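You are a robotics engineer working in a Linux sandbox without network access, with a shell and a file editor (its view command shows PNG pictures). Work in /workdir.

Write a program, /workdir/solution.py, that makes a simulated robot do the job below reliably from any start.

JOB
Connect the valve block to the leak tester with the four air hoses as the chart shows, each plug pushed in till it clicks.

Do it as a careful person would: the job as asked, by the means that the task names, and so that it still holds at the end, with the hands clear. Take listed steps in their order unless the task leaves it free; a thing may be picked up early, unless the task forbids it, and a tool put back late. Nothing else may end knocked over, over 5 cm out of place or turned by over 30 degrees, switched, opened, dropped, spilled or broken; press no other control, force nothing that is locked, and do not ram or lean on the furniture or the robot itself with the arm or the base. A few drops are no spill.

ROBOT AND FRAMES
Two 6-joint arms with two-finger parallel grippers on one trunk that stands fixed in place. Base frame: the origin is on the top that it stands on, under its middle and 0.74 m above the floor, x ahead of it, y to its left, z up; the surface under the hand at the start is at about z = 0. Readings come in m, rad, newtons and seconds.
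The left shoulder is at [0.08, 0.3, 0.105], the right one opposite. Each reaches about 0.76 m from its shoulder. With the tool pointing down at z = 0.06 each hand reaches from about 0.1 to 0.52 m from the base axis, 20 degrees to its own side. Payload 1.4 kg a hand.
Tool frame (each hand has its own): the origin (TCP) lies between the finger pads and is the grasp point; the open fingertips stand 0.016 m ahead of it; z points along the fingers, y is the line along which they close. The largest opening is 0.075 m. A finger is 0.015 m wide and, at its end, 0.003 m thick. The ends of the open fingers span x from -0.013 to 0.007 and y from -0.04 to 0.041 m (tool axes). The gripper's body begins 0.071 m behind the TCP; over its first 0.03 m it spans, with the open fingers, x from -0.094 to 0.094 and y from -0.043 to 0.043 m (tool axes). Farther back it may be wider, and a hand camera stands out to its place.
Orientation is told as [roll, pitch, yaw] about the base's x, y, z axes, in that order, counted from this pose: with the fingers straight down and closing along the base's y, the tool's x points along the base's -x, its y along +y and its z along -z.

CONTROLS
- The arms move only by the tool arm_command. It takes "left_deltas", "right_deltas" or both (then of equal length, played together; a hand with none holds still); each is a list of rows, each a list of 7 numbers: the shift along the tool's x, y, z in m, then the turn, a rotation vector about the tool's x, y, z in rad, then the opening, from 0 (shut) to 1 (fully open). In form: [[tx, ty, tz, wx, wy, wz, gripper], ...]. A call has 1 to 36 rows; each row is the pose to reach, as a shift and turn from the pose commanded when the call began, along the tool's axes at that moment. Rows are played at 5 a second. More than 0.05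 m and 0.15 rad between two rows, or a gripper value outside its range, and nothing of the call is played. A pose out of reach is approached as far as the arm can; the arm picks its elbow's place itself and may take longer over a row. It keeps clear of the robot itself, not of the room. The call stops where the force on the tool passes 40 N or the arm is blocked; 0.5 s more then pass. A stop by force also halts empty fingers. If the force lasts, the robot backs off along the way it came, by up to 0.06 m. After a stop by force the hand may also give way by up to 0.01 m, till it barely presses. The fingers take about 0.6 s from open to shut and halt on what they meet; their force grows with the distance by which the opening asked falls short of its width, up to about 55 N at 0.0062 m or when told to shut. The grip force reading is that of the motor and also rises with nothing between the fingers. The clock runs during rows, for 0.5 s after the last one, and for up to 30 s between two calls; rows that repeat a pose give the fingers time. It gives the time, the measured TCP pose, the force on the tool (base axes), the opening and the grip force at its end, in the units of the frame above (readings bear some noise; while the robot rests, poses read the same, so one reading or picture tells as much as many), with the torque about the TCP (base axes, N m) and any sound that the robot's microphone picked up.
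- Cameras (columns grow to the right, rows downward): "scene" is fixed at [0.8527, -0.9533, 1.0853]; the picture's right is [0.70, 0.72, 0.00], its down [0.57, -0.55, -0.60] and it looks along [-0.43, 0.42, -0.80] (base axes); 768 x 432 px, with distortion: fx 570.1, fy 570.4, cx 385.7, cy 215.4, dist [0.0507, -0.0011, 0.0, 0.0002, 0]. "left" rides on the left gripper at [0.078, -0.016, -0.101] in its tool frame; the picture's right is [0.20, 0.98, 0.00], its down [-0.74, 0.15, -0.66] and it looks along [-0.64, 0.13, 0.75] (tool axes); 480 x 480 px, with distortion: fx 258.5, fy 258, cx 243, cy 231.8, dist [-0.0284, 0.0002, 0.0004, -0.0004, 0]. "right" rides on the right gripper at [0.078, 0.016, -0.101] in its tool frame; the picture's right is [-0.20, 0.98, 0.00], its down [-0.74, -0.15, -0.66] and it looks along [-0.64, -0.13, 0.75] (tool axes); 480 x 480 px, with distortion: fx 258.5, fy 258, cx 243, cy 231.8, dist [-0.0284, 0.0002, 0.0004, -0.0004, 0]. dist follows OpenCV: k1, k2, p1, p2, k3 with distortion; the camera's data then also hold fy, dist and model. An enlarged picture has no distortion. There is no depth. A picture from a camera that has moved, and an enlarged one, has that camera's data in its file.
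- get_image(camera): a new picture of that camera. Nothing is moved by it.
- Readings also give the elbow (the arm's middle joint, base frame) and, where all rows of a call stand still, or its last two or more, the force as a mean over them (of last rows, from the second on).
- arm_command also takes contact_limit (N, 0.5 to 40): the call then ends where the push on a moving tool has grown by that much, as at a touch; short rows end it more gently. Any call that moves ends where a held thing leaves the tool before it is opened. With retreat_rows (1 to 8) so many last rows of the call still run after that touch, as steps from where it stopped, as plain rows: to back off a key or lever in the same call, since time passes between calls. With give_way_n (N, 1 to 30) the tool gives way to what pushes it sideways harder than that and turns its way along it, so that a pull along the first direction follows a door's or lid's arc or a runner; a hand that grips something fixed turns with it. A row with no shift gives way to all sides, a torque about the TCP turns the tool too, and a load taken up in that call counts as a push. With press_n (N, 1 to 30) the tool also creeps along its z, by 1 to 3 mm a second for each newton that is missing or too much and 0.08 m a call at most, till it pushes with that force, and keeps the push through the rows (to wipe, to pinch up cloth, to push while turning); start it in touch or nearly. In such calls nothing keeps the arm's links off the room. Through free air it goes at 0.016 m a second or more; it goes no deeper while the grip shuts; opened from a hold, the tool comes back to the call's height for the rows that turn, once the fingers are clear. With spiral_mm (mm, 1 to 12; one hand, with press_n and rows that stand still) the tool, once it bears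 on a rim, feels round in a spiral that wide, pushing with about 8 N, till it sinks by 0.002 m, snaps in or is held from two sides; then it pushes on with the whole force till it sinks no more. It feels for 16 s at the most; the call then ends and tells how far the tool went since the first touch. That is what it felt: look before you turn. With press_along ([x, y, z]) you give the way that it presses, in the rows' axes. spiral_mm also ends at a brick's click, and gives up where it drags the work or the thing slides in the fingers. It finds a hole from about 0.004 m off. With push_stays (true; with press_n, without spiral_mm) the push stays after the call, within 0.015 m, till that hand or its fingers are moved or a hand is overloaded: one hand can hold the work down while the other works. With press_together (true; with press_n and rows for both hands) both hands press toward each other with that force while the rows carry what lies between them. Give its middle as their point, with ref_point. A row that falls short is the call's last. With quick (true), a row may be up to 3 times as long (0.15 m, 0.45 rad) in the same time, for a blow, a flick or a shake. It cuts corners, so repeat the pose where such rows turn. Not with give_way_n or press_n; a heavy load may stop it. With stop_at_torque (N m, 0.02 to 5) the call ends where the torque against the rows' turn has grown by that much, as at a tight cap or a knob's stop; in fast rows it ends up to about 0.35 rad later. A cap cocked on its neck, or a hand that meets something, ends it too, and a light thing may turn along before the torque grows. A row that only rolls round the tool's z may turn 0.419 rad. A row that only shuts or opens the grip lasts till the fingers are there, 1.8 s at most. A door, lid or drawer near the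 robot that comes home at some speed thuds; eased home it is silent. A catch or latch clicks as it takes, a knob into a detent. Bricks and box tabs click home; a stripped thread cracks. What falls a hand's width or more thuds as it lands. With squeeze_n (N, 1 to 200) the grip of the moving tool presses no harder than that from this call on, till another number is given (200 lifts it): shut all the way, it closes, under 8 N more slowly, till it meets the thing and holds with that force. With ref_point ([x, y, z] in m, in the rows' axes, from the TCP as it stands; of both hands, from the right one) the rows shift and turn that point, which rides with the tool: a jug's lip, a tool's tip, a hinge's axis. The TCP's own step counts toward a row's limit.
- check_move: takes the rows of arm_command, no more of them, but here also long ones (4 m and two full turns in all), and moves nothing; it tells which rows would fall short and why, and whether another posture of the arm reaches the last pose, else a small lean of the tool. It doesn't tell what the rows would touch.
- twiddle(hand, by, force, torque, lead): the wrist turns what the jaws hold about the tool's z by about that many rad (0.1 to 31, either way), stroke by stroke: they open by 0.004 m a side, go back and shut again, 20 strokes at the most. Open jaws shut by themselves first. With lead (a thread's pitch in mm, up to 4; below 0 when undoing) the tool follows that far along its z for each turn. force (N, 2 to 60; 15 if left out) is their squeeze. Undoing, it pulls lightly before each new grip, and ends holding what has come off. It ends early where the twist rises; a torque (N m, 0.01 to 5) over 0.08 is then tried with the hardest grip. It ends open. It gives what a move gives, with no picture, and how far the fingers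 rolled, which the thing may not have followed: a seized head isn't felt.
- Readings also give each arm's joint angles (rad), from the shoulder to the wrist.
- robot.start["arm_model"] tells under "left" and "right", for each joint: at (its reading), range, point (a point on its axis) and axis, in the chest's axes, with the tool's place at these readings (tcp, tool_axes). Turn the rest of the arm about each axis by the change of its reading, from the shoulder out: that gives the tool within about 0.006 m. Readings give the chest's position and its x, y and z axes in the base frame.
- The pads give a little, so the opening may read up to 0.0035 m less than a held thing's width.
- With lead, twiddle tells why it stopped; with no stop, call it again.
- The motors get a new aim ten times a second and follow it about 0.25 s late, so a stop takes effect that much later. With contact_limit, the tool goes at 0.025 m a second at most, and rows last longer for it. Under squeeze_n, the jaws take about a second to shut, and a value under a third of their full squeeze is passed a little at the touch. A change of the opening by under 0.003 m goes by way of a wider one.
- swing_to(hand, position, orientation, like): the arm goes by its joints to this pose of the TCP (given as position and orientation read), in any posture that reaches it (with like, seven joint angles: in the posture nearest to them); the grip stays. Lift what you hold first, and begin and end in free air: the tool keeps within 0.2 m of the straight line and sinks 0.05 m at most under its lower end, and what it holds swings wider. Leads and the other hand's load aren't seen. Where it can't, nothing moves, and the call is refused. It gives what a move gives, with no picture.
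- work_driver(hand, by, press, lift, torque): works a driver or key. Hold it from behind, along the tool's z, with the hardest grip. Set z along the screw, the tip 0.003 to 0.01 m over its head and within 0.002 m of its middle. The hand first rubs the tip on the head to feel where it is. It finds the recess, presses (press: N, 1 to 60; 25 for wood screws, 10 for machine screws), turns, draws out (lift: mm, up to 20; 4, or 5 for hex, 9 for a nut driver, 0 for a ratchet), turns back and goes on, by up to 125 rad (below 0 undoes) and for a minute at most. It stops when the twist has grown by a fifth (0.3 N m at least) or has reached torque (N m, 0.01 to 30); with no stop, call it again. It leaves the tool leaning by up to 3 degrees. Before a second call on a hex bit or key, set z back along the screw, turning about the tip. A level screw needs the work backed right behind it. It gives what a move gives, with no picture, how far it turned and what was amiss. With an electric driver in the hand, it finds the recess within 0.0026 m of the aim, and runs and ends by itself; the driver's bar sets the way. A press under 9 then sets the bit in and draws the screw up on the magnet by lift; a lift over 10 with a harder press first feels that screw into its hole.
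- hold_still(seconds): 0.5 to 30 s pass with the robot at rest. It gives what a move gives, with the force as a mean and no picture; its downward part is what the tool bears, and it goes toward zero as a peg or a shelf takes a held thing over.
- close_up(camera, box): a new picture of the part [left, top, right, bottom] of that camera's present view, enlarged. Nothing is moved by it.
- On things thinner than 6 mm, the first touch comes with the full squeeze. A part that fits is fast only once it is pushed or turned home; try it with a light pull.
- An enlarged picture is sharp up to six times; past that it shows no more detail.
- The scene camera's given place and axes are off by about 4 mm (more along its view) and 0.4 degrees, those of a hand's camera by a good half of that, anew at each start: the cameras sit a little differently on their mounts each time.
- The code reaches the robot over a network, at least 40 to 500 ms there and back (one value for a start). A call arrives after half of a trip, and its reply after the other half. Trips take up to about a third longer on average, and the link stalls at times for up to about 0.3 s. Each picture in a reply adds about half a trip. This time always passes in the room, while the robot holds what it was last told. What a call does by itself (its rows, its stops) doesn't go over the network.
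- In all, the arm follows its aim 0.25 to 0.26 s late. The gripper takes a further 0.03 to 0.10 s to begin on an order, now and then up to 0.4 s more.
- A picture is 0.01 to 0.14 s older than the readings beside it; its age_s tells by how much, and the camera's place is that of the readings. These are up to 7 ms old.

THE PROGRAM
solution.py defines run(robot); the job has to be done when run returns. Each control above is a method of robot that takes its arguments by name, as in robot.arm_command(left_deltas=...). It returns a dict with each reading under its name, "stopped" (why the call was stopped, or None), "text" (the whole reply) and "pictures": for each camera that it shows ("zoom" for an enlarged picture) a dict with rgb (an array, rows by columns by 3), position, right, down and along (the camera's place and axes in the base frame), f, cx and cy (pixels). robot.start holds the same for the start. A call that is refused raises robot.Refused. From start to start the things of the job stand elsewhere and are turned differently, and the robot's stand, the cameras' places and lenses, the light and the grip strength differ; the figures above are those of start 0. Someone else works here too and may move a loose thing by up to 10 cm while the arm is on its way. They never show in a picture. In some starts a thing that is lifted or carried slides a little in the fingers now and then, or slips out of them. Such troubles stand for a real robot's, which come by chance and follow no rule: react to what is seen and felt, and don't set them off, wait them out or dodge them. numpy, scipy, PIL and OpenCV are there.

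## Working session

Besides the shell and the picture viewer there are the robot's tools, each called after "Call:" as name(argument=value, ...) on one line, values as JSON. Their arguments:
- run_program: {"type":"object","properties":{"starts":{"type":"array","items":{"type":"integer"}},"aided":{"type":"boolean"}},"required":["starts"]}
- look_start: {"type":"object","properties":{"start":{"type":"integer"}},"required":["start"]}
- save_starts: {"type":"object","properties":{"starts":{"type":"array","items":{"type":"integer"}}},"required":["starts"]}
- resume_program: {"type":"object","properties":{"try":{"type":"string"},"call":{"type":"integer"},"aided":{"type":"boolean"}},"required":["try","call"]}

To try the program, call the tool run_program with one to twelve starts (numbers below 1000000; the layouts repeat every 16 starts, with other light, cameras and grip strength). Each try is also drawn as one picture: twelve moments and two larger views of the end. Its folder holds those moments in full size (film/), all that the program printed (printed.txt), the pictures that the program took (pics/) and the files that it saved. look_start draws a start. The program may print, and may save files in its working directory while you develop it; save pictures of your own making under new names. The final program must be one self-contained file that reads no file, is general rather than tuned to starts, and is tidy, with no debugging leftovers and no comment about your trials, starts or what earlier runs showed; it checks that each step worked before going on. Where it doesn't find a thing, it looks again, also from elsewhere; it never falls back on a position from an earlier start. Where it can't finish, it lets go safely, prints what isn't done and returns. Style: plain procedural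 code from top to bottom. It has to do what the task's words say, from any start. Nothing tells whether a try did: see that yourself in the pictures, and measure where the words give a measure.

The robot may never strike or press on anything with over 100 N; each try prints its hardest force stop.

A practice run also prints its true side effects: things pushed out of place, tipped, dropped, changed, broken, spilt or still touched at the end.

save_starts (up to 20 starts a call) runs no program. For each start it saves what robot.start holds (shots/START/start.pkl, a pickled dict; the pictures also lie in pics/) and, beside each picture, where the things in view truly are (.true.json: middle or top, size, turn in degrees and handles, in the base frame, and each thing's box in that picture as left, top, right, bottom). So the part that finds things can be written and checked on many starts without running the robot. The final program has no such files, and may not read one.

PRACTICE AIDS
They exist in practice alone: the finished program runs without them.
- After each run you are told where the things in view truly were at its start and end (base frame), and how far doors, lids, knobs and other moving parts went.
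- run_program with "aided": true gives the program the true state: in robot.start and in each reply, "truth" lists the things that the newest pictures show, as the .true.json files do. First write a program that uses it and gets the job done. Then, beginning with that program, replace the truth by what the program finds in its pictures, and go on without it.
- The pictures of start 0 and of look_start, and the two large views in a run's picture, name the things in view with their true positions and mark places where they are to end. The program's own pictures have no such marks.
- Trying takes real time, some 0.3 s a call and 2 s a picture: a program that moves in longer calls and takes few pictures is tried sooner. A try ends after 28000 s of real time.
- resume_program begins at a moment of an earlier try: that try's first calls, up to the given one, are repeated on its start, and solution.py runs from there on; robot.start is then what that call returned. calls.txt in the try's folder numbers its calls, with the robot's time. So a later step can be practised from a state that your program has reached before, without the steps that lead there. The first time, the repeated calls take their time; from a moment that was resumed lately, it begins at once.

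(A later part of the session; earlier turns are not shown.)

```bash
cd /workdir/dev; cat p3_vision.py p4_scene.py
```

```text
# ---------------------------------------------------------------- pictures

def look(bot, camera, box=None):
    """A new picture, with the camera's place corrected as far as its error is known."""
    if box is None:
        reply = call(bot, "get_image", camera=camera)
    else:
        reply = call(bot, "close_up", camera=camera, box=[float(edge) for edge in box])
    pic = next(iter(reply["pictures"].values()))
    position, axes = camera_pose(pic)
    if camera in HANDS:
        tool = chained((position, axes), bot["mount"][camera])
        note_pose(bot, camera, tool)
        position, axes = chained(bot["pose"][camera], relative((position, axes), tool))
    else:
        position = position + bot["scene shift"]
    bot["picture"] = dict(pic, position=position, right=axes[:, 0], down=axes[:, 1], along=axes[:, 2])
    return bot["picture"]


def zoom_on(bot, camera, pic, points):
    """An enlarged picture of that part of pic which shows the points."""
    pixels, size = project(pic, points), np.array(pic["rgb"].shape[1::-1])
    span = np.clip(np.ptp(pixels, axis=0), size / 6, size)
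    low = np.clip((pixels.min(0) + pixels.max(0) - span) / 2, 0, size - span)
    return look(bot, camera, [*low, *(low + span)])


def box_corners(low, high):
    return np.array(list(itertools.product(*zip(low, high))))


def project(pic, points):
    local = (np.asarray(points, float) - pic["position"]) @ camera_axes(pic)
    xy = local[..., :2] / np.maximum(local[..., 2:], 1e-4)
    if "dist" in pic:
        k1, k2, p1, p2 = pic["dist"][:4]
        x, y = xy[..., 0], xy[..., 1]
        r2 = np.minimum(x * x + y * y, 4)
        radial = 1 + k1 * r2 + k2 * r2 * r2
        xy = np.stack([x * radial + 2 * p1 * x * y + p2 * (r2 + 2 * x * x),
                       y * radial + p1 * (r2 + 2 * y * y) + 2 * p2 * x * y], -1)
    return xy * [pic["f"], pic.get("fy", pic["f"])] + [pic["cx"], pic["cy"]]


def at_height(pic, pixels, height):
    """Where the rays through the pixels meet a level plane."""
    xy = (np.asarray(pixels, float) - [pic["cx"], pic["cy"]]) / [pic["f"], pic.get("fy", pic["f"])]
    if "dist" in pic:
        xy = xy / (1 + pic["dist"][0] * np.sum(xy * xy, -1, keepdims=True))
    rays = np.concatenate([xy, np.ones_like(xy[..., :1])], -1) @ camera_axes(pic).T
    return pic["position"] + rays * (height - pic["position"][2]) / np.minimum(rays[..., 2:], -1e-3)


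def sample(image, pixels):
    """The image's values at an array of pixels of any shape."""
    flat = np.asarray(pixels, np.float32).reshape(1, -1, 2)
    parts = [cv2.remap(image, flat[:, k:k + 30000], None, cv2.INTER_LINEAR, borderMode=cv2.BORDER_REPLICATE)
             for k in range(0, flat.shape[1], 30000)]
    return np.hstack(parts).reshape(np.shape(pixels)[:-1] + image.shape[2:])


def in_view(pic, pixels, margin=2):
    height, width = pic["rgb"].shape[:2]
    return np.all((pixels > margin) & (pixels < np.array([width, height]) - 1 - margin), axis=-1)


def behind_box(eye, points, low, high):
    """Which of the points a box hides from the eye."""
    rays = points - eye + 1e-9
    bounds = (low - eye) / rays, (high - eye) / rays
    enters, leaves = np.minimum(*bounds).max(-1), np.maximum(*bounds).min(-1)
    return (enters < leaves) & (leaves > 0) & (enters < 1)


def edge_samples(segments, step):
    """Points and tangents along line segments."""
    points, tangents = [], []
    for a, b in segments:
        count = max(1, int(np.linalg.norm(b - a) / step))
        points += [a + (b - a) * (k + 0.5) / count for k in range(count)]
        tangents += [unit(b - a)] * count
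    return np.array(points), np.array(tangents)


def edge_normals(pic, points, tangents):
    pixels = project(pic, points)
    along = project(pic, points + 1e-4 * tangents) - pixels
    along /= np.linalg.norm(along, axis=-1, keepdims=True)
    return pixels, np.stack([-along[..., 1], along[..., 0]], -1)


def fit_edges(pic, image, edges, pose, reaches, firmness):
    """Move a pose till its model edges lie on the picture's. Returns the pose and the share of edges that do.

    In a grey image the edges must be brighter to their right; in a colour image any step counts.
    firmness holds the turns about the pose's own axes near where they began.
    """
    origin, axes = pose
    for reach in reaches:
        points = placed((origin, axes), edges[0])
        pixels, normals = edge_normals(pic, points, edges[1] @ axes.T)
        seen = in_view(pic, pixels, reach + 2)
        if seen.sum() < 30:
            return pose, 0.0
        points, pixels, normals = points[seen], pixels[seen], normals[seen]
        offsets = np.arange(-reach - 1, reach + 1.1, 0.5)
        profile = sample(image, pixels[:, None] + offsets[None, :, None] * normals[:, None])
        slope, offsets = profile[:, 2:] - profile[:, :-2], offsets[1:-1]
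        slope = slope if slope.ndim == 2 else np.linalg.norm(slope, axis=-1)
        best = np.argmax(slope * (1 - 0.3 * (offsets / reach) ** 2), axis=1)
        peak = slope[np.arange(len(best)), best]
        crest = np.maximum(slope - 0.6 * peak[:, None], 0) * (np.abs(offsets - offsets[best, None]) <= 2)
        found = crest @ offsets / (crest.sum(1) + 1e-9)
        clear = (peak > 0.35 * np.median(peak)) & (np.abs(offsets[best]) < reach)
        middle = points.mean(0)
        moves = [np.broadcast_to(axis, points.shape) for axis in np.eye(3)]
        moves += [np.cross(axis, points - middle) for axis in axes.T]
        J = np.array([np.sum((project(pic, points + 1e-5 * move) - pixels) * normals, 1) / 1e-5 for move in moves]
                     + [np.ones(len(points))]).T      # the last unknown: by how much blur shifts all edges
        prior = np.diag([1e3, 1e3, 1e3, *firmness, 1 if image.ndim == 2 else 1e6])
        turned = np.r_[0, 0, 0, turn_of(pose[1].T @ axes), 0]
        weight = clear * 1.0
        for _ in range(5):
            step = np.linalg.solve((J.T * weight) @ J + prior, (J.T * weight) @ found - prior @ turned)
            miss = found - J @ step
            weight = clear / (1 + (miss / (0.2 * reach)) ** 2)
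        spin = turn(axes @ step[3:6])
        origin, axes = middle + step[:3] + spin @ (origin - middle), spin @ axes
    return (origin, axes), np.mean(clear & (np.abs(miss) < 0.35 * reaches[-1]))


# ---------------------------------------------------------------- the labels on the units

LABEL_HEIGHT = 0.037   # of the strip on top of a unit, over its ports


def label_outlines(name, shift=0.0):
    """Outlines of the strip and its print, in the unit's frame: from the middle of its ports, x out of its face."""
    return [np.c_[np.reshape(outline, (-1, 2)) * 1e-5 + [0, shift], np.full(len(outline) // 2, LABEL_HEIGHT)]
            for outline in LABELS[name]]


def outline_edges(outlines, step):
    return edge_samples([pair for outline in outlines for pair in zip(outline, np.roll(outline, -1, 0))], step)


def draw_outlines(outlines, cell, x_range, y_range):
    """A strip as it reads, in cells of that size: rows along the unit's x, columns along its y."""
    corner = np.array([y_range[0], x_range[0]])
    size = np.round(np.array([x_range[1] - x_range[0], y_range[1] - y_range[0]]) / cell).astype(int)
    fine = np.zeros(size * 4, np.uint8)
    cv2.fillPoly(fine, [np.round(((outline[:, 1::-1] - corner) * 4 / cell - 0.5) * 16).astype(np.int32)
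                        for outline in outlines], 255, shift=4)
    return cv2.resize(fine, None, fx=0.25, fy=0.25, interpolation=cv2.INTER_AREA).astype(np.float32)


def search_label(pic, outlines, pose, y_range, cell, spread, yaws, rises):
    """Rough poses near pose, best first, at which that stretch of the label matches the picture."""
    grey = pic["rgb"].astype(np.float32).mean(2)
    x_range = (-0.023 - 6 * cell, -0.005 + 6 * cell)
    template = cv2.GaussianBlur(draw_outlines(outlines, cell, x_range, y_range), (0, 0), 1.5)
    y, x = np.meshgrid(np.arange(y_range[0] - spread, y_range[1] + spread, cell) + cell / 2,
                       np.arange(x_range[0] - spread, x_range[1] + spread, cell) + cell / 2)
    grid = np.stack([x, y, np.full_like(x, LABEL_HEIGHT)], -1)
    pivot = np.array([np.mean(x_range), np.mean(y_range), LABEL_HEIGHT])
    matches = []
    for rise, yaw in itertools.product(rises, yaws):
        axes = pose[1] @ turn(UP * yaw)
        origin = placed(pose, pivot) - axes @ pivot + UP * rise
        view = cv2.GaussianBlur(sample(grey, project(pic, placed((origin, axes), grid))), (0, 0), 1.5)
        scores = cv2.matchTemplate(view, template, cv2.TM_CCOEFF_NORMED)
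        for _ in range(2):
            _, score, _, (column, row) = cv2.minMaxLoc(scores)
            matches.append((score, (origin + axes @ [row * cell - spread, column * cell - spread, 0], axes)))
            cv2.circle(scores, (column, row), int(0.015 / cell), -1, -1)
    return [match[1] for match in sorted(matches, key=lambda match: -match[0])]


def fit_label(pic, outlines, pose, boxes=()):
    """fit_edges for a label, leaving out what the boxes hide and what is seen at a grazing angle."""
    points, tangents = outline_edges(outlines, 0.0006)
    eye = relative(camera_pose(pic), pose)[0]
    steepness = (eye[2] - LABEL_HEIGHT) / np.linalg.norm(points - eye, axis=1)
    shown = steepness > min(0.35, 0.6 * steepness.max())
    for low, high in boxes:
        shown &= ~behind_box(eye, points, np.array(low), np.array(high))
    sharp = cv2.GaussianBlur(pic["rgb"].astype(np.float32).mean(2), (0, 0), 0.7)
    return fit_edges(pic, sharp, (points[shown], tangents[shown]), pose, (8, 6, 4, 3, 2, 2), (20, 20, 20))


def find_label(pic, name, pose, near):
    """Pose of a unit as a hand camera's data make it appear, or None. It is expected at pose, the hand at near."""
    outlines, boxes = label_outlines(name), UNIT_BOXES[name][1:]
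    centre = np.clip(((0.6 * near + 0.4 * pic["position"] - pose[0]) @ pose[1])[1], -0.06, 0.06)
    fits = [fit_label(pic, outlines, pose, boxes)]
    for tilt in (0, 0.1, -0.1):
        if max(share for _, share in fits) < 0.88:
            guesses = search_label(pic, outlines, (pose[0], pose[1] @ turn(AHEAD * tilt)),
                                   (max(-0.1, centre - 0.06), min(0.1, centre + 0.06)), 0.0005, 0.04,
                                   np.arange(-0.15, 0.16, 0.05), np.arange(-0.018, 0.02, 0.006))
            fits += [fit_label(pic, outlines, guess, boxes) for guess in guesses[:3]]
    found, share = max(fits, key=lambda fit: fit[1])
    return found if share > 0.8 else None


# ---------------------------------------------------------------- plugs

PLUG_FLATS = 0.01475    # across its eight-sided body, between the middles of the bevels
PLUG_BODY = 0.0256
PLUG_TIP = 0.015
TIP_RADIUS = 0.0031


def plug_corners():
    """Corners of the body's front face. A plug's frame lies in that face, x along the tip, z down."""
    angles = np.pi / 8 + np.arange(8) * np.pi / 4
    return PLUG_FLATS / 2 / np.cos(np.pi / 8) * np.stack([0 * angles, np.sin(angles), -np.cos(angles)], -1)


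def plug_edges(eye):
    """The edges of a gripped plug that show from eye, given in the plug's frame."""
    corners, side = plug_corners(), unit(np.cross(eye, AHEAD))
    facing = [unit(corners[k - 1] + corners[k]) @ unit(eye - corners[k]) > 0.1 for k in range(8)]
    segments = [(s * side * TIP_RADIUS + AHEAD * 0.002, s * side * TIP_RADIUS + AHEAD * 0.011) for s in (-1, 1)]
    for k in range(8):
        a, b = 0.9 * corners[k - 1] + 0.1 * corners[k], 0.1 * corners[k - 1] + 0.9 * corners[k]
        if (a + b) @ eye > 0 or abs((a + b) @ side) / 2 > TIP_RADIUS + 0.001:
            segments.append((a, b))
        if facing[k]:
            segments.append((a - AHEAD * PLUG_BODY, b - AHEAD * PLUG_BODY))
        sides_seen = int(facing[k]) + int(facing[(k + 1) % 8])
        if sides_seen:
            segments.append((corners[k] - AHEAD * 0.001, corners[k] - AHEAD * (0.012 if sides_seen == 2 else 0.005)))
    return edge_samples(segments, 0.0008)


def find_held_plug(pic, tool, pitch):
    """Pose of the gripped plug in the tool's frame, and the share of its edges seen; pitch is the expected one."""
    image = np.sqrt(pic["rgb"].astype(np.float32) + 4)
    soft, sharp = cv2.GaussianBlur(image, (0, 0), 2.5), cv2.GaussianBlur(image, (0, 0), 1.2)
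    places = placed(tool, np.mgrid[0.004:0.026:7e-4, -0.003:0.0031:1e-3, 0.001:0.0181:7e-4].reshape(3, -1).T)
    guesses = []
    for tilt, spin in itertools.product(pitch + np.arange(-0.3, 0.31, 0.1), (-0.26, 0, 0.26)):
        axes = tool[1] @ turn([0, tilt, 0]) @ turn([spin, 0, 0])
        edges = plug_edges((pic["position"] - placed(tool, [0.015, 0, 0.008])) @ axes)
        points = places[:, None] + edges[0][::3] @ axes.T
        pixels, normals = project(pic, points), edge_normals(pic, points[len(points) // 2], edges[1][::3] @ axes.T)[1]
        steps = np.linalg.norm(sample(soft, pixels + 2 * normals) - sample(soft, pixels - 2 * normals), axis=-1)
        score = np.minimum(steps, 1.5).mean(1)
        guesses.append((score.max(), edges, (places[score.argmax()], axes)))
    guesses.sort(key=lambda guess: -guess[0])
    fits = [fit_edges(pic, sharp, edges, pose, (8, 6, 4, 4), (300, 300, 1e4)) for _, edges, pose in guesses[:6]]
    pose, share = max(fits, key=lambda fit: fit[1])
    return relative(pose, tool), share


COLOURS = {"red": (2, 0.6), "yellow": (46, 0.6), "green": (138, 0.42), "blue": (220, 0.53)}   # hue, saturation
PLUG_HEIGHT = 0.0075    # of its axis, as it lies on the bench


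def colour_maps(pic):
    """For each hose colour, how much of it each pixel shows (0 to 1)."""
    rgb = cv2.GaussianBlur(pic["rgb"].astype(np.float32), (0, 0), 0.6)
    some = rgb[::4, ::4].reshape(-1, 3)
    greys = some[(np.ptp(some, axis=1) < 0.3 * some.max(1)) & (some.max(1) > 35)]
    if len(greys):
        white = np.median(greys, axis=0)
        rgb *= white.mean() / white
    chroma = (rgb @ np.array([1, -0.5 + 0.866j, -0.5 - 0.866j])) / (rgb.max(2) + 12)
    maps = {}
    for colour, (hue, saturation) in COLOURS.items():
        turned = chroma * np.exp(-1j * np.radians(hue)) / saturation
        off_hue = np.maximum(np.abs(turned.imag) - 0.15 * turned.real, 0)
        maps[colour] = np.clip(1.15 * (turned.real - 2 * off_hue) - 0.1, 0, 1).astype(np.float32)
    return maps


def pixels_per_metre(pic, points):
    return pic["f"] / np.maximum((points - pic["position"]) @ pic["along"], 0.02)


def plug_outlines(pic, centre, heading):
    """Outlines in the picture of the body and of the first bit of hose, for a plug whose body lies at centre."""
    ahead, side = level(heading), level(heading + np.pi / 2)
    angles = np.linspace(0, 2 * np.pi, 12, endpoint=False)[:, None]
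    ring = side * np.cos(angles) + UP * np.sin(angles)
    body = [centre + ahead * s * PLUG_BODY / 2 + ring * 0.0079 for s in (-1, 1)]
    hose = [centre - ahead * 0.023 + ring * 0.003, centre - ahead * 0.04 + ring * 0.003 - UP * 0.002]
    return [project(pic, np.vstack(part)) for part in (body, hose)]


def match_plug(pic, image, centre, headings, fineness):
    """The best match (score, centre, heading) of a lying plug within a centimetre of centre."""
    middle, zoom = project(pic, centre), fineness / pixels_per_metre(pic, centre)
    half, slack = int(0.04 * fineness), int(0.011 * fineness)
    offsets = np.arange(-half - slack, half + slack + 1) / zoom
    patch = sample(image, middle + np.stack(np.meshgrid(offsets, offsets), -1))
    best = (-1, centre, headings[0])
    for heading in headings:
        template = np.zeros((2 * half + 1, 2 * half + 1), np.uint8)
        body, hose = [cv2.convexHull(np.round(((outline - middle) * zoom + half) * 16).astype(np.int32))
                      for outline in plug_outlines(pic, centre, heading)]
        cv2.fillConvexPoly(template, hose, 180, shift=4)
        cv2.fillConvexPoly(template, body, 255, shift=4)
        template = cv2.GaussianBlur(template.astype(np.float32), (0, 0), 0.0005 * fineness)
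        _, score, _, place = cv2.minMaxLoc(cv2.matchTemplate(patch, template, cv2.TM_CCOEFF_NORMED))
        if score > best[0]:
            best = (score, at_height(pic, middle + (np.array(place) - slack) / zoom, centre[2]), heading)
    return best


def find_plugs(pic, image, places):
    """The plugs that lie at any of the places, best first: (score, centre of the body, heading of the tip)."""
    if not len(places):
        return []
    pixels = project(pic, places)
    circle = np.array([level(angle)[:2] for angle in np.arange(8) * np.pi / 4])
    rings = pixels[:, None] + circle * 0.005 * pixels_per_metre(pic, places)[:, None, None]
    thick = np.sort(sample(image, rings), axis=1)[:, 1:4].mean(1)
    plugs = []
    for _ in range(8):
        best = np.argmax(thick)
        if thick[best] < 0.45:
            break
        plug = match_plug(pic, image, places[best], np.radians(np.arange(0, 360, 15)), 1000)
        plug = match_plug(pic, image, plug[1], plug[2] + np.radians(np.arange(-16, 17, 2)), 2500)
        if plug[0] > 0.6 and all(np.linalg.norm(plug[1] - other[1]) > 0.013 for other in plugs):
            plugs.append(plug)
        thick[np.linalg.norm(pixels - pixels[best], axis=1) < 0.016 * pixels_per_metre(pic, places[best])] = 0
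    return sorted(plugs, key=lambda plug: -plug[0])


def bench_grid(low, high, height, step):
    x, y = np.meshgrid(np.arange(low[0], high[0], step), np.arange(low[1], high[1], step))
    return np.stack([x, y, np.full_like(x, height)], -1)


# ---------------------------------------------------------------- the units and the chart

BENCH = (-0.25, -1.05), (0.7, 0.6)
CHART_HEIGHT = 0.115    # of the middle of its coloured bars
CHART_LEAN = 0.52
CHART_ROWS = 0.0463 * np.array([-1.5, -0.5, 0.5, 1.5])
BAR_SIZE = (0.179, 0.027)
CHART_CELLS = {"valve": (-0.143, 0.023), "tester": (0.142, 0.029)}      # place across the chart, height of the print


def find_row(bot, camera):
    """Pose of the middle of the row of ports, as this camera's data make it appear, or None."""
    outlines = [outline for name, place in UNIT_PLACES.items() for outline in label_outlines(name, place)]
    pic = look(bot, camera)
    centre = (np.array([0.35, -0.2, PORT_HEIGHT]), np.eye(3))
    best = (None, 0.72)
    tried = []
    for guess in search_label(pic, outlines, centre, (-0.23, 0.23), 0.002, 0.4, np.arange(-0.6, 0.61, 0.04), [0]):
        if len(tried) == 8 or best[1] > 0.8:
            break
        if all(np.linalg.norm(guess[0] - place) > 0.04 for place in tried):
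            tried.append(guess[0])
            zoom = zoom_on(bot, camera, pic, placed(guess, box_corners((-0.06, -0.24, 0.037), (0.03, 0.24, 0.037))))
            closer = search_label(zoom, outlines, guess, (-0.215, 0.215), 0.0006, 0.04,
                                  np.arange(-0.12, 0.121, 0.015), np.arange(-0.018, 0.02, 0.009))
            for pose, share in (fit_label(zoom, outlines, rough) for rough in closer[:4]):
                if share > best[1] and abs(pose[0][2] - PORT_HEIGHT) < 0.035:
                    best = (pose, share)
    return best[0]


def levelled(pic, row):
    """The shift of the camera that brings the apparent row to its true height, and the row's pose after it."""
    ray = unit(row[0] - pic["position"])
    doubt = np.eye(3) + 2 * np.outer(ray, ray)      # distances along the view are the less certain
    shift = doubt[2] / doubt[2, 2] * (PORT_HEIGHT - row[0][2])
    return shift, (row[0] + shift, turns(UP, heading_of(row[1][:, 1]) - np.pi / 2))


def chart_axes(heading):
    """Across the chart, down it and into it, for a chart that faces that way."""
    across = level(heading + np.pi / 2)
    down = level(heading) * np.sin(CHART_LEAN) - UP * np.cos(CHART_LEAN)
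    return np.array([across, down, np.cross(across, down)]).T


def search_chart(pic):
    """The pose at which the picture best shows four bars of the hoses' colours."""
    colours = np.dstack(list(colour_maps(pic).values()))
    places = bench_grid(*BENCH, CHART_HEIGHT, 0.008)
    pixels = project(pic, places)
    near = cv2.dilate(colours, np.ones((3, 3)), iterations=int(0.05 * np.median(pixels_per_metre(pic, places))) + 8)
    places = places[in_view(pic, pixels) & (sample(near, pixels).min(-1) > 0.4)]
    spots = np.array([[across, down + off, 0] for down in CHART_ROWS for across, off in
                      ((-0.08, 0.008), (-0.05, -0.008), (0.05, 0.008), (0.08, -0.008), (-0.1, 0), (0.1, 0))])
    best = (1.2, None)
    for heading in np.radians(np.arange(0, 360, 8)) if len(places) else []:
        axes = chart_axes(heading)
        shown = sample(colours, project(pic, places[:, None] + spots @ axes.T)).reshape(-1, 4, 6, 4)
        bars = shown[:, :, :4].mean(2) - shown[:, :, 4:].mean(2)
        score = np.minimum(bars.max(1).sum(1), bars.max(2).sum(1)) * ((places - pic["position"]) @ axes[:, 2] > 0)
        if score.max() > best[0]:
            best = (score.max(), (places[score.argmax()], axes))
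    return best[1]


def match_print(pic, chart, name, row):
    """How well each port name of a unit matches the print in that row of the chart."""
    across, height = CHART_CELLS[name]
    cell, scores = 0.0008, []
    u, v = np.meshgrid(np.arange(-0.047, 0.047, cell) + across, np.arange(-0.018, 0.018, cell) + row)
    pixels = project(pic, placed(chart, np.stack([u, v, 0 * u], -1)))
    view = sample(pic["rgb"].astype(np.float32).mean(2), pixels)
    view[~in_view(pic, pixels)] = np.percentile(view, 75)
    strip, *letters = label_outlines(name)
    for place in PORT_PLACES:
        word = [outline for outline in letters if abs(outline[:, 1].mean() - place) < PORT_STEP / 2]
        low, high = np.vstack(word).min(0), np.vstack(word).max(0)
        size = cell * (high[0] - low[0]) / height
        half = 0.004 if name == "valve" else 0.008
        image = draw_outlines([strip + [0.004, 0.01, 0] * np.sign(strip - strip.mean(0))] + word, size,
                              (low[0] - size, high[0] + size), (low[1] - half, high[1] + half))
        widths = [min(view.shape[1], int(image.shape[1] * stretch)) for stretch in (0.85, 0.92, 1, 1.08)]
        templates = [cv2.GaussianBlur(cv2.resize(image, (width, len(image))), (0, 0), 0.8) for width in widths]
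        scores.append(max(cv2.matchTemplate(view, template, cv2.TM_CCOEFF_NORMED).max() for template in templates))
    return scores


def best_order(scores):
    """For each row its column, no column twice; None if another order fits nearly as well."""
    totals = sorted((sum(row[k] for row, k in zip(scores, order)), order)
                    for order in itertools.permutations(range(4)))
    return totals[-1][1] if totals[-1][0] > 2.2 and totals[-1][0] - totals[-2][0] > 0.15 else None


def read_chart(bot, camera):
    """The chart's pose and, for each colour, its port on each unit; either may be None."""
    pic = look(bot, camera)
    chart = search_chart(pic)
    if chart is None:
        return None, None
    zoom = zoom_on(bot, camera, pic, placed(chart, box_corners((-0.21, -0.11, 0), (0.21, 0.11, 0))))
    colours = np.dstack(list(colour_maps(zoom).values()))
    bar = np.array([[-1, -1], [1, -1], [1, 1], [-1, 1]]) * BAR_SIZE / 2
    edges = outline_edges([np.c_[bar + [0, row], np.zeros(4)] for row in CHART_ROWS], 0.002)
    fitted, share = fit_edges(zoom, colours.max(2), edges, chart, (14, 10, 6, 4, 4), (20, 20, 20))
    if share < 0.5:
        return chart, None
    spots = [[[across, row, 0] for across in (-0.07, -0.05, 0.05, 0.07)] for row in CHART_ROWS]
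    orders = [best_order(sample(colours, project(zoom, placed(fitted, spots))).mean(1))]
    orders += [best_order([match_print(zoom, fitted, name, row) for row in CHART_ROWS]) for name in PORTS]
    if None in orders:
        return chart, None
    return chart, {list(COLOURS)[colour]: {"valve": valve, "tester": tester} for colour, valve, tester in zip(*orders)}
```

```bash
cd /workdir/dev; cat p5_plan.py
```

```text
# ---------------------------------------------------------------- planning

PLUG_WIDTH = 0.015
HOSE_WIDTH = 0.0065
HOSE_LENGTH = 0.6
BENCH_EDGE = 0.315      # in front of the ports
HOSE_REACH = 0.5        # how far from its fastened end the free end of a hose is laid
FACE_AHEAD = 0.016      # of the TCP, for the front face of a well gripped plug
GRIP_PITCH = 0.06
RELEASE_OPENING = 0.024
STAND_OFF = 0.04        # of a plug's tip before its port
HOVER = 0.05
PUSH = 18.0
PLUG_BOXES = [((0.0, -0.0075, -0.0075), (0.045, 0.0075, 0.0075)), ((0.045, -0.005, -0.015), (0.085, 0.005, 0.003))]
CHART_BOX = ((-0.21, -0.171, 0.0), (0.21, 0.129, 0.02))
WAYS = {"plug in": 0, "move plug": 1.8, "move hose": 3.5, "haul": 0}      # to get on with a job, and their costs
MAP_CELL = 0.002
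MAP_AREA = np.array([[-0.1, -0.56], [0.37, 0.56]])      # where hoses are looked for, in the frame of the row


def shortfall(value, wanted):
    """0 where the value is as large as wanted, rising to 1 as it falls to zero."""
    return np.maximum(1 - value / wanted, 0) ** 2


def from_row(bot, points):
    """How far the points lie in front of the ports, and how far to the left of the row's middle."""
    local = (points - bot["row"][0]) @ bot["row"][1]
    return local[..., 0], local[..., 1]


def unit_pose(bot, name):
    return placed(bot["row"], SIDE * UNIT_PLACES[name]), bot["row"][1]


def port_pose(pose, index):
    return placed(pose, SIDE * PORT_PLACES[index]), pose[1]


def obstacles(bot):
    """Boxes round the chart, the units, and the plugs that are in with the first stretch of their hoses."""
    boxes = [(unit_pose(bot, name), *np.array(box)) for name in PORTS for box in UNIT_BOXES[name]] if bot["row"] else []
    boxes += [(port_pose(unit_pose(bot, name), index), *np.array(box))
              for name, index in bot["done"] for box in PLUG_BOXES]
    if bot["chart"]:
        boxes.append((bot["chart"], *np.array(CHART_BOX)))
    return boxes


def usual_tip(pitch):
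    """Where the tip of a well gripped plug lies in the tool's frame."""
    return np.array([FACE_AHEAD, 0, 0.009]) + PLUG_TIP * np.array([np.cos(pitch), 0, np.sin(pitch)])


def plugging_pose(port, tip, pitch, roll, gap):
    """Tool pose that brings a plug's tip, given in the tool's frame, that far in front of a port."""
    R = port[1] @ tool_axes(np.pi, pitch, roll)
    return placed(port, AHEAD * gap) - R @ tip, R


def plan_plugging(bot, hand, name, index, pitch):
    """Cost and roll about the port's axis of the best way to push in a plug gripped at that pitch, or None."""
    arm, port, rolls = bot["arm"][hand], port_pose(unit_pose(bot, name), index), np.radians(np.arange(-37.5, 31, 2.5))
    far, home = (inverse(arm, *plugging_pose(port, usual_tip(pitch), pitch, rolls, gap))
                 for gap in (STAND_OFF, -PLUG_TIP))
    room = np.minimum(slack(arm, far), slack(arm, home))
    headroom = slack(arm, lean(arm, home, port[0], port[1] @ AHEAD * -PUSH)) + 0.15
    clear = clearance(arm, np.array([far, home]), RELEASE_OPENING, obstacles(bot)).min(0) + 0.003
    cost = shortfall(room, 0.35) + shortfall(headroom, 0.3) + shortfall(clear, 0.012) + rolls ** 2
    cost[(room < 0.05) | (headroom < 0) | (clear < 0)] = np.inf
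    return (cost.min(), rolls[cost.argmin()]) if np.isfinite(cost.min()) else None


def bench_pose(centre, R, opening):
    """Place of the TCP at which the fingers stand on the bench on both sides of centre."""
    ahead = FACE_AHEAD - PLUG_BODY / 2
    depth = (fingertip_drop(R, opening) - centre[..., 2] + ahead * R[..., 2, 0]) / -R[..., 2, 2]
    return centre - R[..., 0] * ahead - R[..., 2] * depth[..., None]


def on_map(bot, layer, points):
    """Values of a layer of the bench's map at the points."""
    return sample(layer, (np.stack(from_row(bot, points), -1) - MAP_AREA[0]) / MAP_CELL)


def other_hoses(bot, colour):
    return np.max([layer for other, layer in bot["map"].items() if other != colour], axis=0)


def trace_hose(bot, colour, start):
    """Points along a hose, a centimetre apart, from near start to as far as the map shows it, also under others."""
    own = cv2.GaussianBlur(bot["map"][colour], (0, 0), 1)
    if own.max() < 0.3:
        return np.zeros((0, 3))
    passable = cv2.dilate(np.maximum(own, other_hoses(bot, colour)), np.ones((7, 7))) > 0.25
    passable |= bot["unseen"] & (cv2.dilate(own, np.ones((41, 41))) > 0.3)
    cells, shown = bot["cells"][passable], np.minimum(own[passable], 0.6)
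    steps = KDTree(cells).sparse_distance_matrix(KDTree(cells), 2.3 * MAP_CELL, output_type="coo_matrix")
    steps.data /= 0.1 + shown[steps.row] * shown[steps.col] * 4
    first = np.argmin(np.linalg.norm(cells - start, axis=1) + (shown < 0.3))
    far, before = csgraph.dijkstra(steps.tocsr(), indices=first, return_predecessors=True)
    gain = np.zeros(len(cells))
    for k in np.argsort(far)[1:np.isfinite(far).sum()]:
        gain[k] = gain[before[k]] + shown[k] - 0.2
    path = [gain.argmax()]
    while path[-1] != first:
        path.append(before[path[-1]])
    points = cells[path[::-1]]
    arcs = np.r_[0, np.cumsum(np.linalg.norm(np.diff(points, axis=0), axis=1))]
    return np.array([np.interp(np.arange(0, arcs[-1], 0.01), arcs, values) for values in points.T]).T


def fastened_at(bot, colour):
    """Where the hose leaves its plug that is in, or None."""
    return next((placed(port_pose(unit_pose(bot, name), index), AHEAD * 0.05)
                 for (name, index), fastened in bot["done"].items() if fastened == colour), None)


def spots_along(bot, colour, start):
    """Spots at which a hose can be gripped, as things that point to start and lie so far behind it."""
    points, spots = trace_hose(bot, colour, start), []
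    for k in range(2, len(points) - 2, 2):
        if from_row(bot, points[k])[0] < BENCH_EDGE - 0.015 and on_map(bot, bot["map"][colour], points[k]) > 0.3:
            spots.append({"centre": points[k], "heading": heading_of(points[k - 2] - points[k + 2]), "colour": colour,
                          "width": HOSE_WIDTH, "behind": 0.01 * k + np.linalg.norm(points[0] - start)})
    return spots


def spots_behind(bot, colour, plug):
    """Spots of a hose behind its plug. For a plug that was not seen (None), they are found from the other end."""
    ends = [end["centre"] for end in [plug] + bot["plugs"][colour] if end] + [fastened_at(bot, colour)]
    spots = [] if ends[0] is None else spots_along(bot, colour, ends[0])
    if not plug:
        spots = [dict(spot, heading=spot["heading"] + np.pi, behind=max(HOSE_LENGTH - spot["behind"], 0.04))
                 for spot in spots[::-1]]
    return [spot for spot in spots if 0.035 < spot["behind"] < 0.42]


def spots_at_edge(bot, colour, plug):
    """Spots of a hose just inside the bench's edge, if its end seems to hang over that.

    Such a hose arches, so it lies nearer to the camera than the map has it.
    """
    if plug and plug["score"] > 0.75 and from_row(bot, plug["centre"])[0] < BENCH_EDGE + 0.03:
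        return []
    at_edge = (np.abs(from_row(bot, bot["cells"])[0] - (BENCH_EDGE - 0.014)) < 0.007) & (bot["map"][colour] > 0.4)
    if at_edge.sum() < 5:
        return []
    spots, eye = spots_along(bot, colour, bot["cells"][at_edge][at_edge.sum() // 2]), bot["mapped from"]
    outward = heading_of(bot["row"][1][:, 0])
    return [dict(spot, centre=spot["centre"] + (eye - spot["centre"]) * min(0.4 * spot["behind"], 0.025) / eye[2],
                 heading=outward + 0.6 * wrap(spot["heading"] - outward),
                 hanging=HOSE_LENGTH - spots[-1]["behind"] + spot["behind"])
            for spot in spots if spot["behind"] < 0.15 and np.cos(spot["heading"] - outward) > -0.3]


def lying_on(bot, colour):
    """The colours of the hoses that lie across a loose one."""
    points = trace_hose(bot, colour, bot["plugs"][colour][0]["centre"]) if bot["plugs"][colour] else []
    if len(points) < 2:
        return []
    points = np.linspace(points[:-1], points[1:], 5, endpoint=False)
    gaps = on_map(bot, bot["map"][colour], points) < 0.15
    return [other for other in COLOURS if np.sum(gaps & (on_map(bot, bot["map"][other], points) > 0.5)) > 1]


def plan_grip(bot, hand, thing, way, flip):
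    """The best way to take a thing (a plug, or a spot of a hose) off the bench, or None.

    flip is the heading of the hand's camera side, counted from that of the thing.
    """
    arm, is_plug = bot["arm"][hand], thing["width"] == PLUG_WIDTH
    if way == "plug in":
        choices = np.radians(np.arange(-25, 26, 5)), [GRIP_PITCH], np.radians(np.arange(-20, 21, 5))
    else:
        rolls = np.arange(-20, 21, 5) if is_plug else np.arange(-10, 11, 5)
        choices = np.radians(np.arange(-40, 41, 10)), np.radians(np.arange(-35, 36, 5)), np.radians(rolls)
    askew, pitch, roll, play = combinations(*choices, [0.035, 0.05] if way == "haul" else [0.009, 0.016])
    R = tool_axes(thing["heading"] + flip + askew, pitch, roll)
    opening = thing["width"] / np.cos(askew) + 0.018 * np.abs(np.tan(askew)) + play
    position = bench_pose(thing["centre"], R, opening)
    q, above = inverse(arm, position, R), inverse(arm, position + UP * HOVER, R)
    room = np.minimum(slack(arm, q), slack(arm, above) + 0.1)
    cost = (askew / 0.45) ** 2 + (roll / 0.4) ** 2 + (pitch / 0.6) ** 2 + 2 * shortfall(room, 0.25) \
        + 0.4 * (play < play.max())
    best = [k for k in np.argsort(cost) if room[k] > 0.1][:600]
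    if not best:
        return None
    boxes, clear = obstacles(bot), np.zeros(len(best))
    for size in np.unique(opening[best]):
        same = opening[best] == size
        clear[same] = clearance(arm, np.array([q[best][same], above[best][same]]), size, boxes).min(0)
    along, across = combinations(np.linspace(-0.008, 0.008, 5), np.linspace(-1, 1, 15))
    towards = heading_of(R[best, :, 1])[:, None]
    spots = thing["centre"] + level(towards) * (across * (opening[best, None] / 2 + 0.004))[..., None] \
        + level(towards + np.pi / 2) * along[:, None]
    crowding = np.minimum(8 * on_map(bot, other_hoses(bot, thing["colour"]), spots).mean(1), 1)
    cost = np.where(clear > 0.005, cost[best] + 4 * shortfall(clear, 0.018) + 5 * crowding, np.inf)
    if not np.isfinite(cost.min()):
        return None
    k = best[cost.argmin()]
    return {"hand": hand, "thing": thing, "cost": cost.min(), "pose": (position[k], R[k]),
            "opening": opening[k], "flip": flip, "pitch": pitch[k]}


def strain(bot, job, centre, heading):
    """By how much the hose tends to turn the job's plug if that is laid so; nan where it cannot lie so."""
    own, anchor = plug_for(bot, job), fastened_at(bot, job[2])
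    if anchor is None:
        ends = [plug["centre"] for plug in bot["plugs"][job[2]] if plug is not own]
        angle = wrap(heading_of(centre - ends[0]) - heading) if ends else 0 * heading
        return np.where(np.abs(angle) < 1.3, angle, np.nan)
    chord = (centre - anchor) * [1, 1, 0]
    length = np.linalg.norm(chord, axis=-1)
    angle = wrap(heading_of(chord) + np.sign(chord @ bot["row"][1][:, 1]) * (2.36 - 3.3 * length) - heading)
    return np.where((length < HOSE_REACH) & (length > 0.28) & (np.abs(angle) < 1.3), angle, np.nan)


def handy_places(bot, job):
    """Centres and headings at which to lay a plug so that it can be taken for the job, and how awkward each is."""
    name, index, colour = job
    x, y, heading = combinations(np.arange(-0.04, 0.24, 0.02), np.arange(-0.36, 0.47, 0.015),
                                 np.radians(np.arange(0, 360, 20)))
    centre = placed(bot["row"], np.c_[x, y, 0 * x + PLUG_HEIGHT - PORT_HEIGHT])
    angle = strain(bot, job, centre, heading)
    x, y, heading, centre, angle = (values[np.isfinite(angle)] for values in (x, y, heading, centre, angle))
    cost, boxes = np.full(len(x), np.inf), obstacles(bot)
    for hand in HANDS:
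        arm, plugging = bot["arm"][hand], plan_plugging(bot, hand, name, index, GRIP_PITCH)
        for roll, askew in itertools.product((0, -0.2, 0.2), (0, -0.25, 0.25)) if plugging else ():
            q = inverse(arm, centre + UP * 0.009, tool_axes(heading + 0.3 * angle + askew, GRIP_PITCH, roll))
            fits = slack(arm, q) > 0.1
            clear = clearance(arm, q[fits], RELEASE_OPENING, boxes)
            awkward = plugging[0] + (roll / 0.4) ** 2 + (askew / 0.3) ** 2 + 2 * shortfall(slack(arm, q[fits]), 0.35) \
                + 3 * shortfall(clear, 0.025)
            cost[fits] = np.minimum(cost[fits], np.where(clear > 0, awkward, np.inf))
    scene, round_it = bot["robot"].start["pictures"]["scene"], centre + level(np.arange(4) * np.pi / 2)[:, None] * 0.025
    cost += 2 * np.mean(hidden(bot, scene, round_it) | ~in_view(scene, project(scene, round_it)), axis=0)
    free = cv2.distanceTransform((other_hoses(bot, colour) < 0.3).astype(np.uint8), cv2.DIST_L2, 3) * MAP_CELL
    axis = centre[:, None] + level(heading)[:, None] * np.linspace(-0.025, 0.025, 6)[:, None]
    from_ports = np.hypot(np.maximum(x, 0), np.maximum(np.abs(y) - 4 * PORT_STEP, 0))
    cost += 5 * shortfall(on_map(bot, free, axis).min(1), 0.035) + 0.15 * angle ** 2 + 3 * shortfall(from_ports, 0.12)
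    cost += 15 * np.maximum(x - 0.12, 0)      # nearer the bench's edge
    cost += 3 * (y * np.sign(UNIT_PLACES[name]) < -PORT_STEP)      # before the other unit, or beyond it
    if bot["done"]:
        legs = [UNIT_PLACES[name] + PORT_PLACES[index] for name, index in bot["done"]]
        cost += 4 * shortfall(np.abs(y - np.clip(y, min(legs), max(legs))), 0.08)
    return [values[np.isfinite(cost)] for values in (centre, heading, cost)]


def peril(ahead):
    """How near the bench's edge things lie, at the most: 0 well clear of it, 1 at about a hand's width."""
    return np.clip((np.max(ahead, initial=0) - 0.16) / 0.08, 0, 1.5)


def hose_peril(bot, colour):
    """The peril of a whole hose. It is greatest before the ports, where loops swing outward as they form."""
    ahead, aside = from_row(bot, bot["cells"][bot["map"][colour] > 0.5])
    return peril((ahead - 0.5 * np.maximum(np.abs(aside) - 0.22, 0))[ahead < BENCH_EDGE - 0.007])


def over(position, thing):
    """From where the hand comes down to lay a thing: the higher, the more hose trails from it."""
    return position + UP * (HOVER + 0.25 * thing["behind"])


def plan_laying(bot, grip, places):
    """Cost and tool poses of the best way to lay the gripped thing so that its plug lies at one of the places."""
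    arm, thing = bot["arm"][grip["hand"]], grip["thing"]
    k, roll, tilt = combinations(np.argsort(places[2])[:2000 + int(15000 * thing["behind"])],
                                 np.radians([-36, -18, 0, 18, 36]), [-0.5, -0.25, 0, 0.25])
    centre, heading, cost = (values[k] for values in places)
    R = tool_axes(heading + grip["flip"], grip["pitch"] + tilt, roll)
    spot = centre - level(heading) * thing["behind"]
    height = 0.004 + 0.02 * np.abs(tilt[:, None]) + 0.08 * thing["behind"]
    position = bench_pose(spot, R, thing["width"]) + UP * height
    q, above = inverse(arm, position, R), inverse(arm, over(position, thing), R)
    room, way = np.minimum(slack(arm, q), slack(arm, above) + 0.05), np.linalg.norm(spot - thing["centre"], axis=1)
    if thing["colour"] in bot["done"].values():
        chord = over(position, thing) - fastened_at(bot, thing["colour"])
        stretch = np.linalg.norm([chord * [1, 1, 0], chord], axis=-1) / (HOSE_LENGTH - thing["behind"])
        cost = cost + 100 * thing["behind"] ** 2 * np.maximum(0.75 - stretch[0], 0)      # a buckled hose springs back
        room[stretch[1] > 0.9] = 0
    twist = (q - inverse(arm, *grip["pose"])) @ [1, 0, 0, 0, 0, -1]
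    cost = cost + shortfall(room, 0.2) + 0.8 * roll ** 2 + 2 * tilt ** 2 + 2 * way + 2 * shortfall(way, 0.04) \
        + 0.15 * twist ** 2 + (twist / 2) ** 6
    cost += 20 * np.maximum(-0.05 - from_row(bot, spot)[0], 0)      # the hose would be drawn across the units
    for end in (plug["centre"] for plug in bot["plugs"][thing["colour"]]):
        before, after = np.linalg.norm(end - thing["centre"]), np.linalg.norm(end - spot, axis=1)
        if before > 0.3:      # the hose's far end may be shoved off the bench, or dragged before the ports
            (ahead, aside), dragged = from_row(bot, end), np.maximum(after - max(before, 0.58 - thing["behind"]), 0)
            cost += (8 + 25 * peril(ahead)) * np.maximum(before - after, 0)
            cost += 4 * np.clip(0.27 + dragged - abs(aside), 0, dragged)
    best = np.argsort(cost)
    best = best[room[best] > 0.05][:1500]
    if not len(best):
        return None
    clear = clearance(arm, np.array([q[best], above[best]]), RELEASE_OPENING, obstacles(bot)).min(0)
    cost = np.where(clear > 0.005, cost[best] + 2 * shortfall(clear, 0.015), np.inf)
    k = best[cost.argmin()]
    return (cost.min(), [(over(position[k], thing), R[k]), (position[k], R[k])]) if np.isfinite(cost.min()) else None


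def plan_hauling(bot, grip, name):
    """Cost and tool poses for drawing a hanging end onto the bench: up, inward, then aside toward a unit."""
    arm, thing, side = bot["arm"][grip["hand"]], grip["thing"], np.sign(UNIT_PLACES[name])
    anchor = fastened_at(bot, thing["colour"])
    if anchor is None:      # a loose hose is lifted clear, turned along the row and drawn straight as it comes down
        anchor, wanted = placed(bot["row"], [0.13, from_row(bot, thing["centre"])[1], 0]), 1.85 * side
        height = np.clip(thing["hanging"], 0.22, 0.33)
        shifts = height * np.array([[0, 0, 1], [0, 0.7 * side, 0.7], [0, side, 0]])
    else:
        leash, wanted = min(0.93 * np.linalg.norm(thing["centre"] - anchor), 0.25), 0
        shifts = leash * np.array([unit([0.15, 0, 1]), unit([0.3, 0.9 * side, 0.3]), unit([0.3, side, 0.15])])
    swing, pitch, roll = combinations(*[np.radians(np.arange(-60, 61, 15))] * 3)
    R = tool_axes(heading_of(grip["pose"][1][:, 0]) + wanted + swing, pitch, roll)
    total, poses = 0, []
    for position in placed((anchor, bot["row"][1]), shifts):
        q = inverse(arm, position, R)
        room, clear = slack(arm, q), clearance(arm, q, RELEASE_OPENING, obstacles(bot))
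        cost = swing ** 2 + (pitch - grip["pitch"]) ** 2 + roll ** 2 + shortfall(room, 0.3) + shortfall(clear, 0.03)
        cost[(room < 0.05) | (clear < 0.008)] = np.inf
        total, poses = total + cost.min(), poses + [(position, R[cost.argmin()])]
    return (total, poses) if np.isfinite(total) else None


def plug_for(bot, job):
    """The loose plug that is to go into the job's port, or None where it was not seen."""
    name, _, colour = job
    plugs = bot["plugs"][colour]
    if colour in bot["done"].values():
        return plugs[0] if plugs else None
    towards = [np.sign(UNIT_PLACES[name]) * from_row(bot, plug["centre"])[1] for plug in plugs]
    return plugs[np.argmax(towards)] if len(plugs) > 1 or sum(towards) > 0 else None


def postponement(bot, job, way, jobs):
    """The cost of taking this step before others.

    An end that was laid ready is plugged in next. A hose that is begun comes before a new one. Of new ones, the
    uppermost is first; then one near the bench's edge; then the one that the others least have to wind round.
    Of its two ends, that near the edge or before the ports is first.
    """
    colour, own, ends = job[2], plug_for(bot, job), bot["plugs"][job[2]]
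    cost = (20 * max(0.7 - own["score"], 0) if own else 2) + 1.2 * bot["tries"].count((job, way))
    if bot["moved"]:
        cost += 3 * (job != bot["moved"]) + 3 * (colour != bot["moved"][2])
    if colour in bot["done"].values() or not ends:
        return cost
    ports = {name: index for name, index, other in jobs if other == colour}
    for name, index, other in (job for job in jobs if job[2] != colour):
        cost += 12 * (other in bot["done"].values()) + 1.2 * ((index - ports[name]) * UNIT_PLACES[name] < 0)
        cost += 8 * (other in bot["across"][colour] and colour not in bot["across"][other])
    cost += min(8 * (max(bot["peril"][other] for _, _, other in jobs) ** 2 - bot["peril"][colour] ** 2), 10)
    for end in (plug for plug in ends if own and plug is not own):
        ahead, aside = from_row(bot, np.array([own["centre"], end["centre"]]))
        cost += 6 * max(peril(ahead[1]) ** 2 - peril(ahead[0]) ** 2 * (way != "plug in"), 0)
        cost += 30 * max(min(abs(aside[0]), 0.28) - abs(aside[1]), 0)
    return cost


def things_to_grip(bot, job, way):
    plug = plug_for(bot, job)
    if way == "haul":
        return spots_at_edge(bot, job[2], plug)
    if way == "move hose":
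        return spots_behind(bot, job[2], plug)
    return [plug] if plug and from_row(bot, plug["centre"])[0] < BENCH_EDGE - 0.01 else []


def plan_step(bot, jobs, steps):
    """The best of the steps, each a job and one of WAYS, with the grip and what follows it; or None."""
    best, places = (np.inf, None), {}
    for base, job, way in sorted((WAYS[way] + postponement(bot, job, way, jobs), job, way) for job, way in steps):
        if base > best[0]:
            break
        flips = [0] if way == "plug in" else [0, np.pi]
        for thing, hand, flip in itertools.product(things_to_grip(bot, job, way), HANDS, flips):
            cost = base + 8 * thing["behind"] + 0.5 * bot["failed"].count((job, hand))
            grip = cost < best[0] and plan_grip(bot, hand, thing, way, flip)
            if not grip or cost + grip["cost"] >= best[0]:
                continue
            if way == "plug in":
                then = plan_plugging(bot, hand, *job[:2], GRIP_PITCH)
            elif way == "haul":
                then = plan_hauling(bot, grip, job[0])
            else:
                places[job] = places.get(job) or handy_places(bot, job)
                then = plan_laying(bot, grip, places[job])
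            if then and cost + grip["cost"] + then[0] / 2 < best[0]:
                best = (cost + grip["cost"] + then[0] / 2, (job, way, grip, then[1]))
    return best[1]
```

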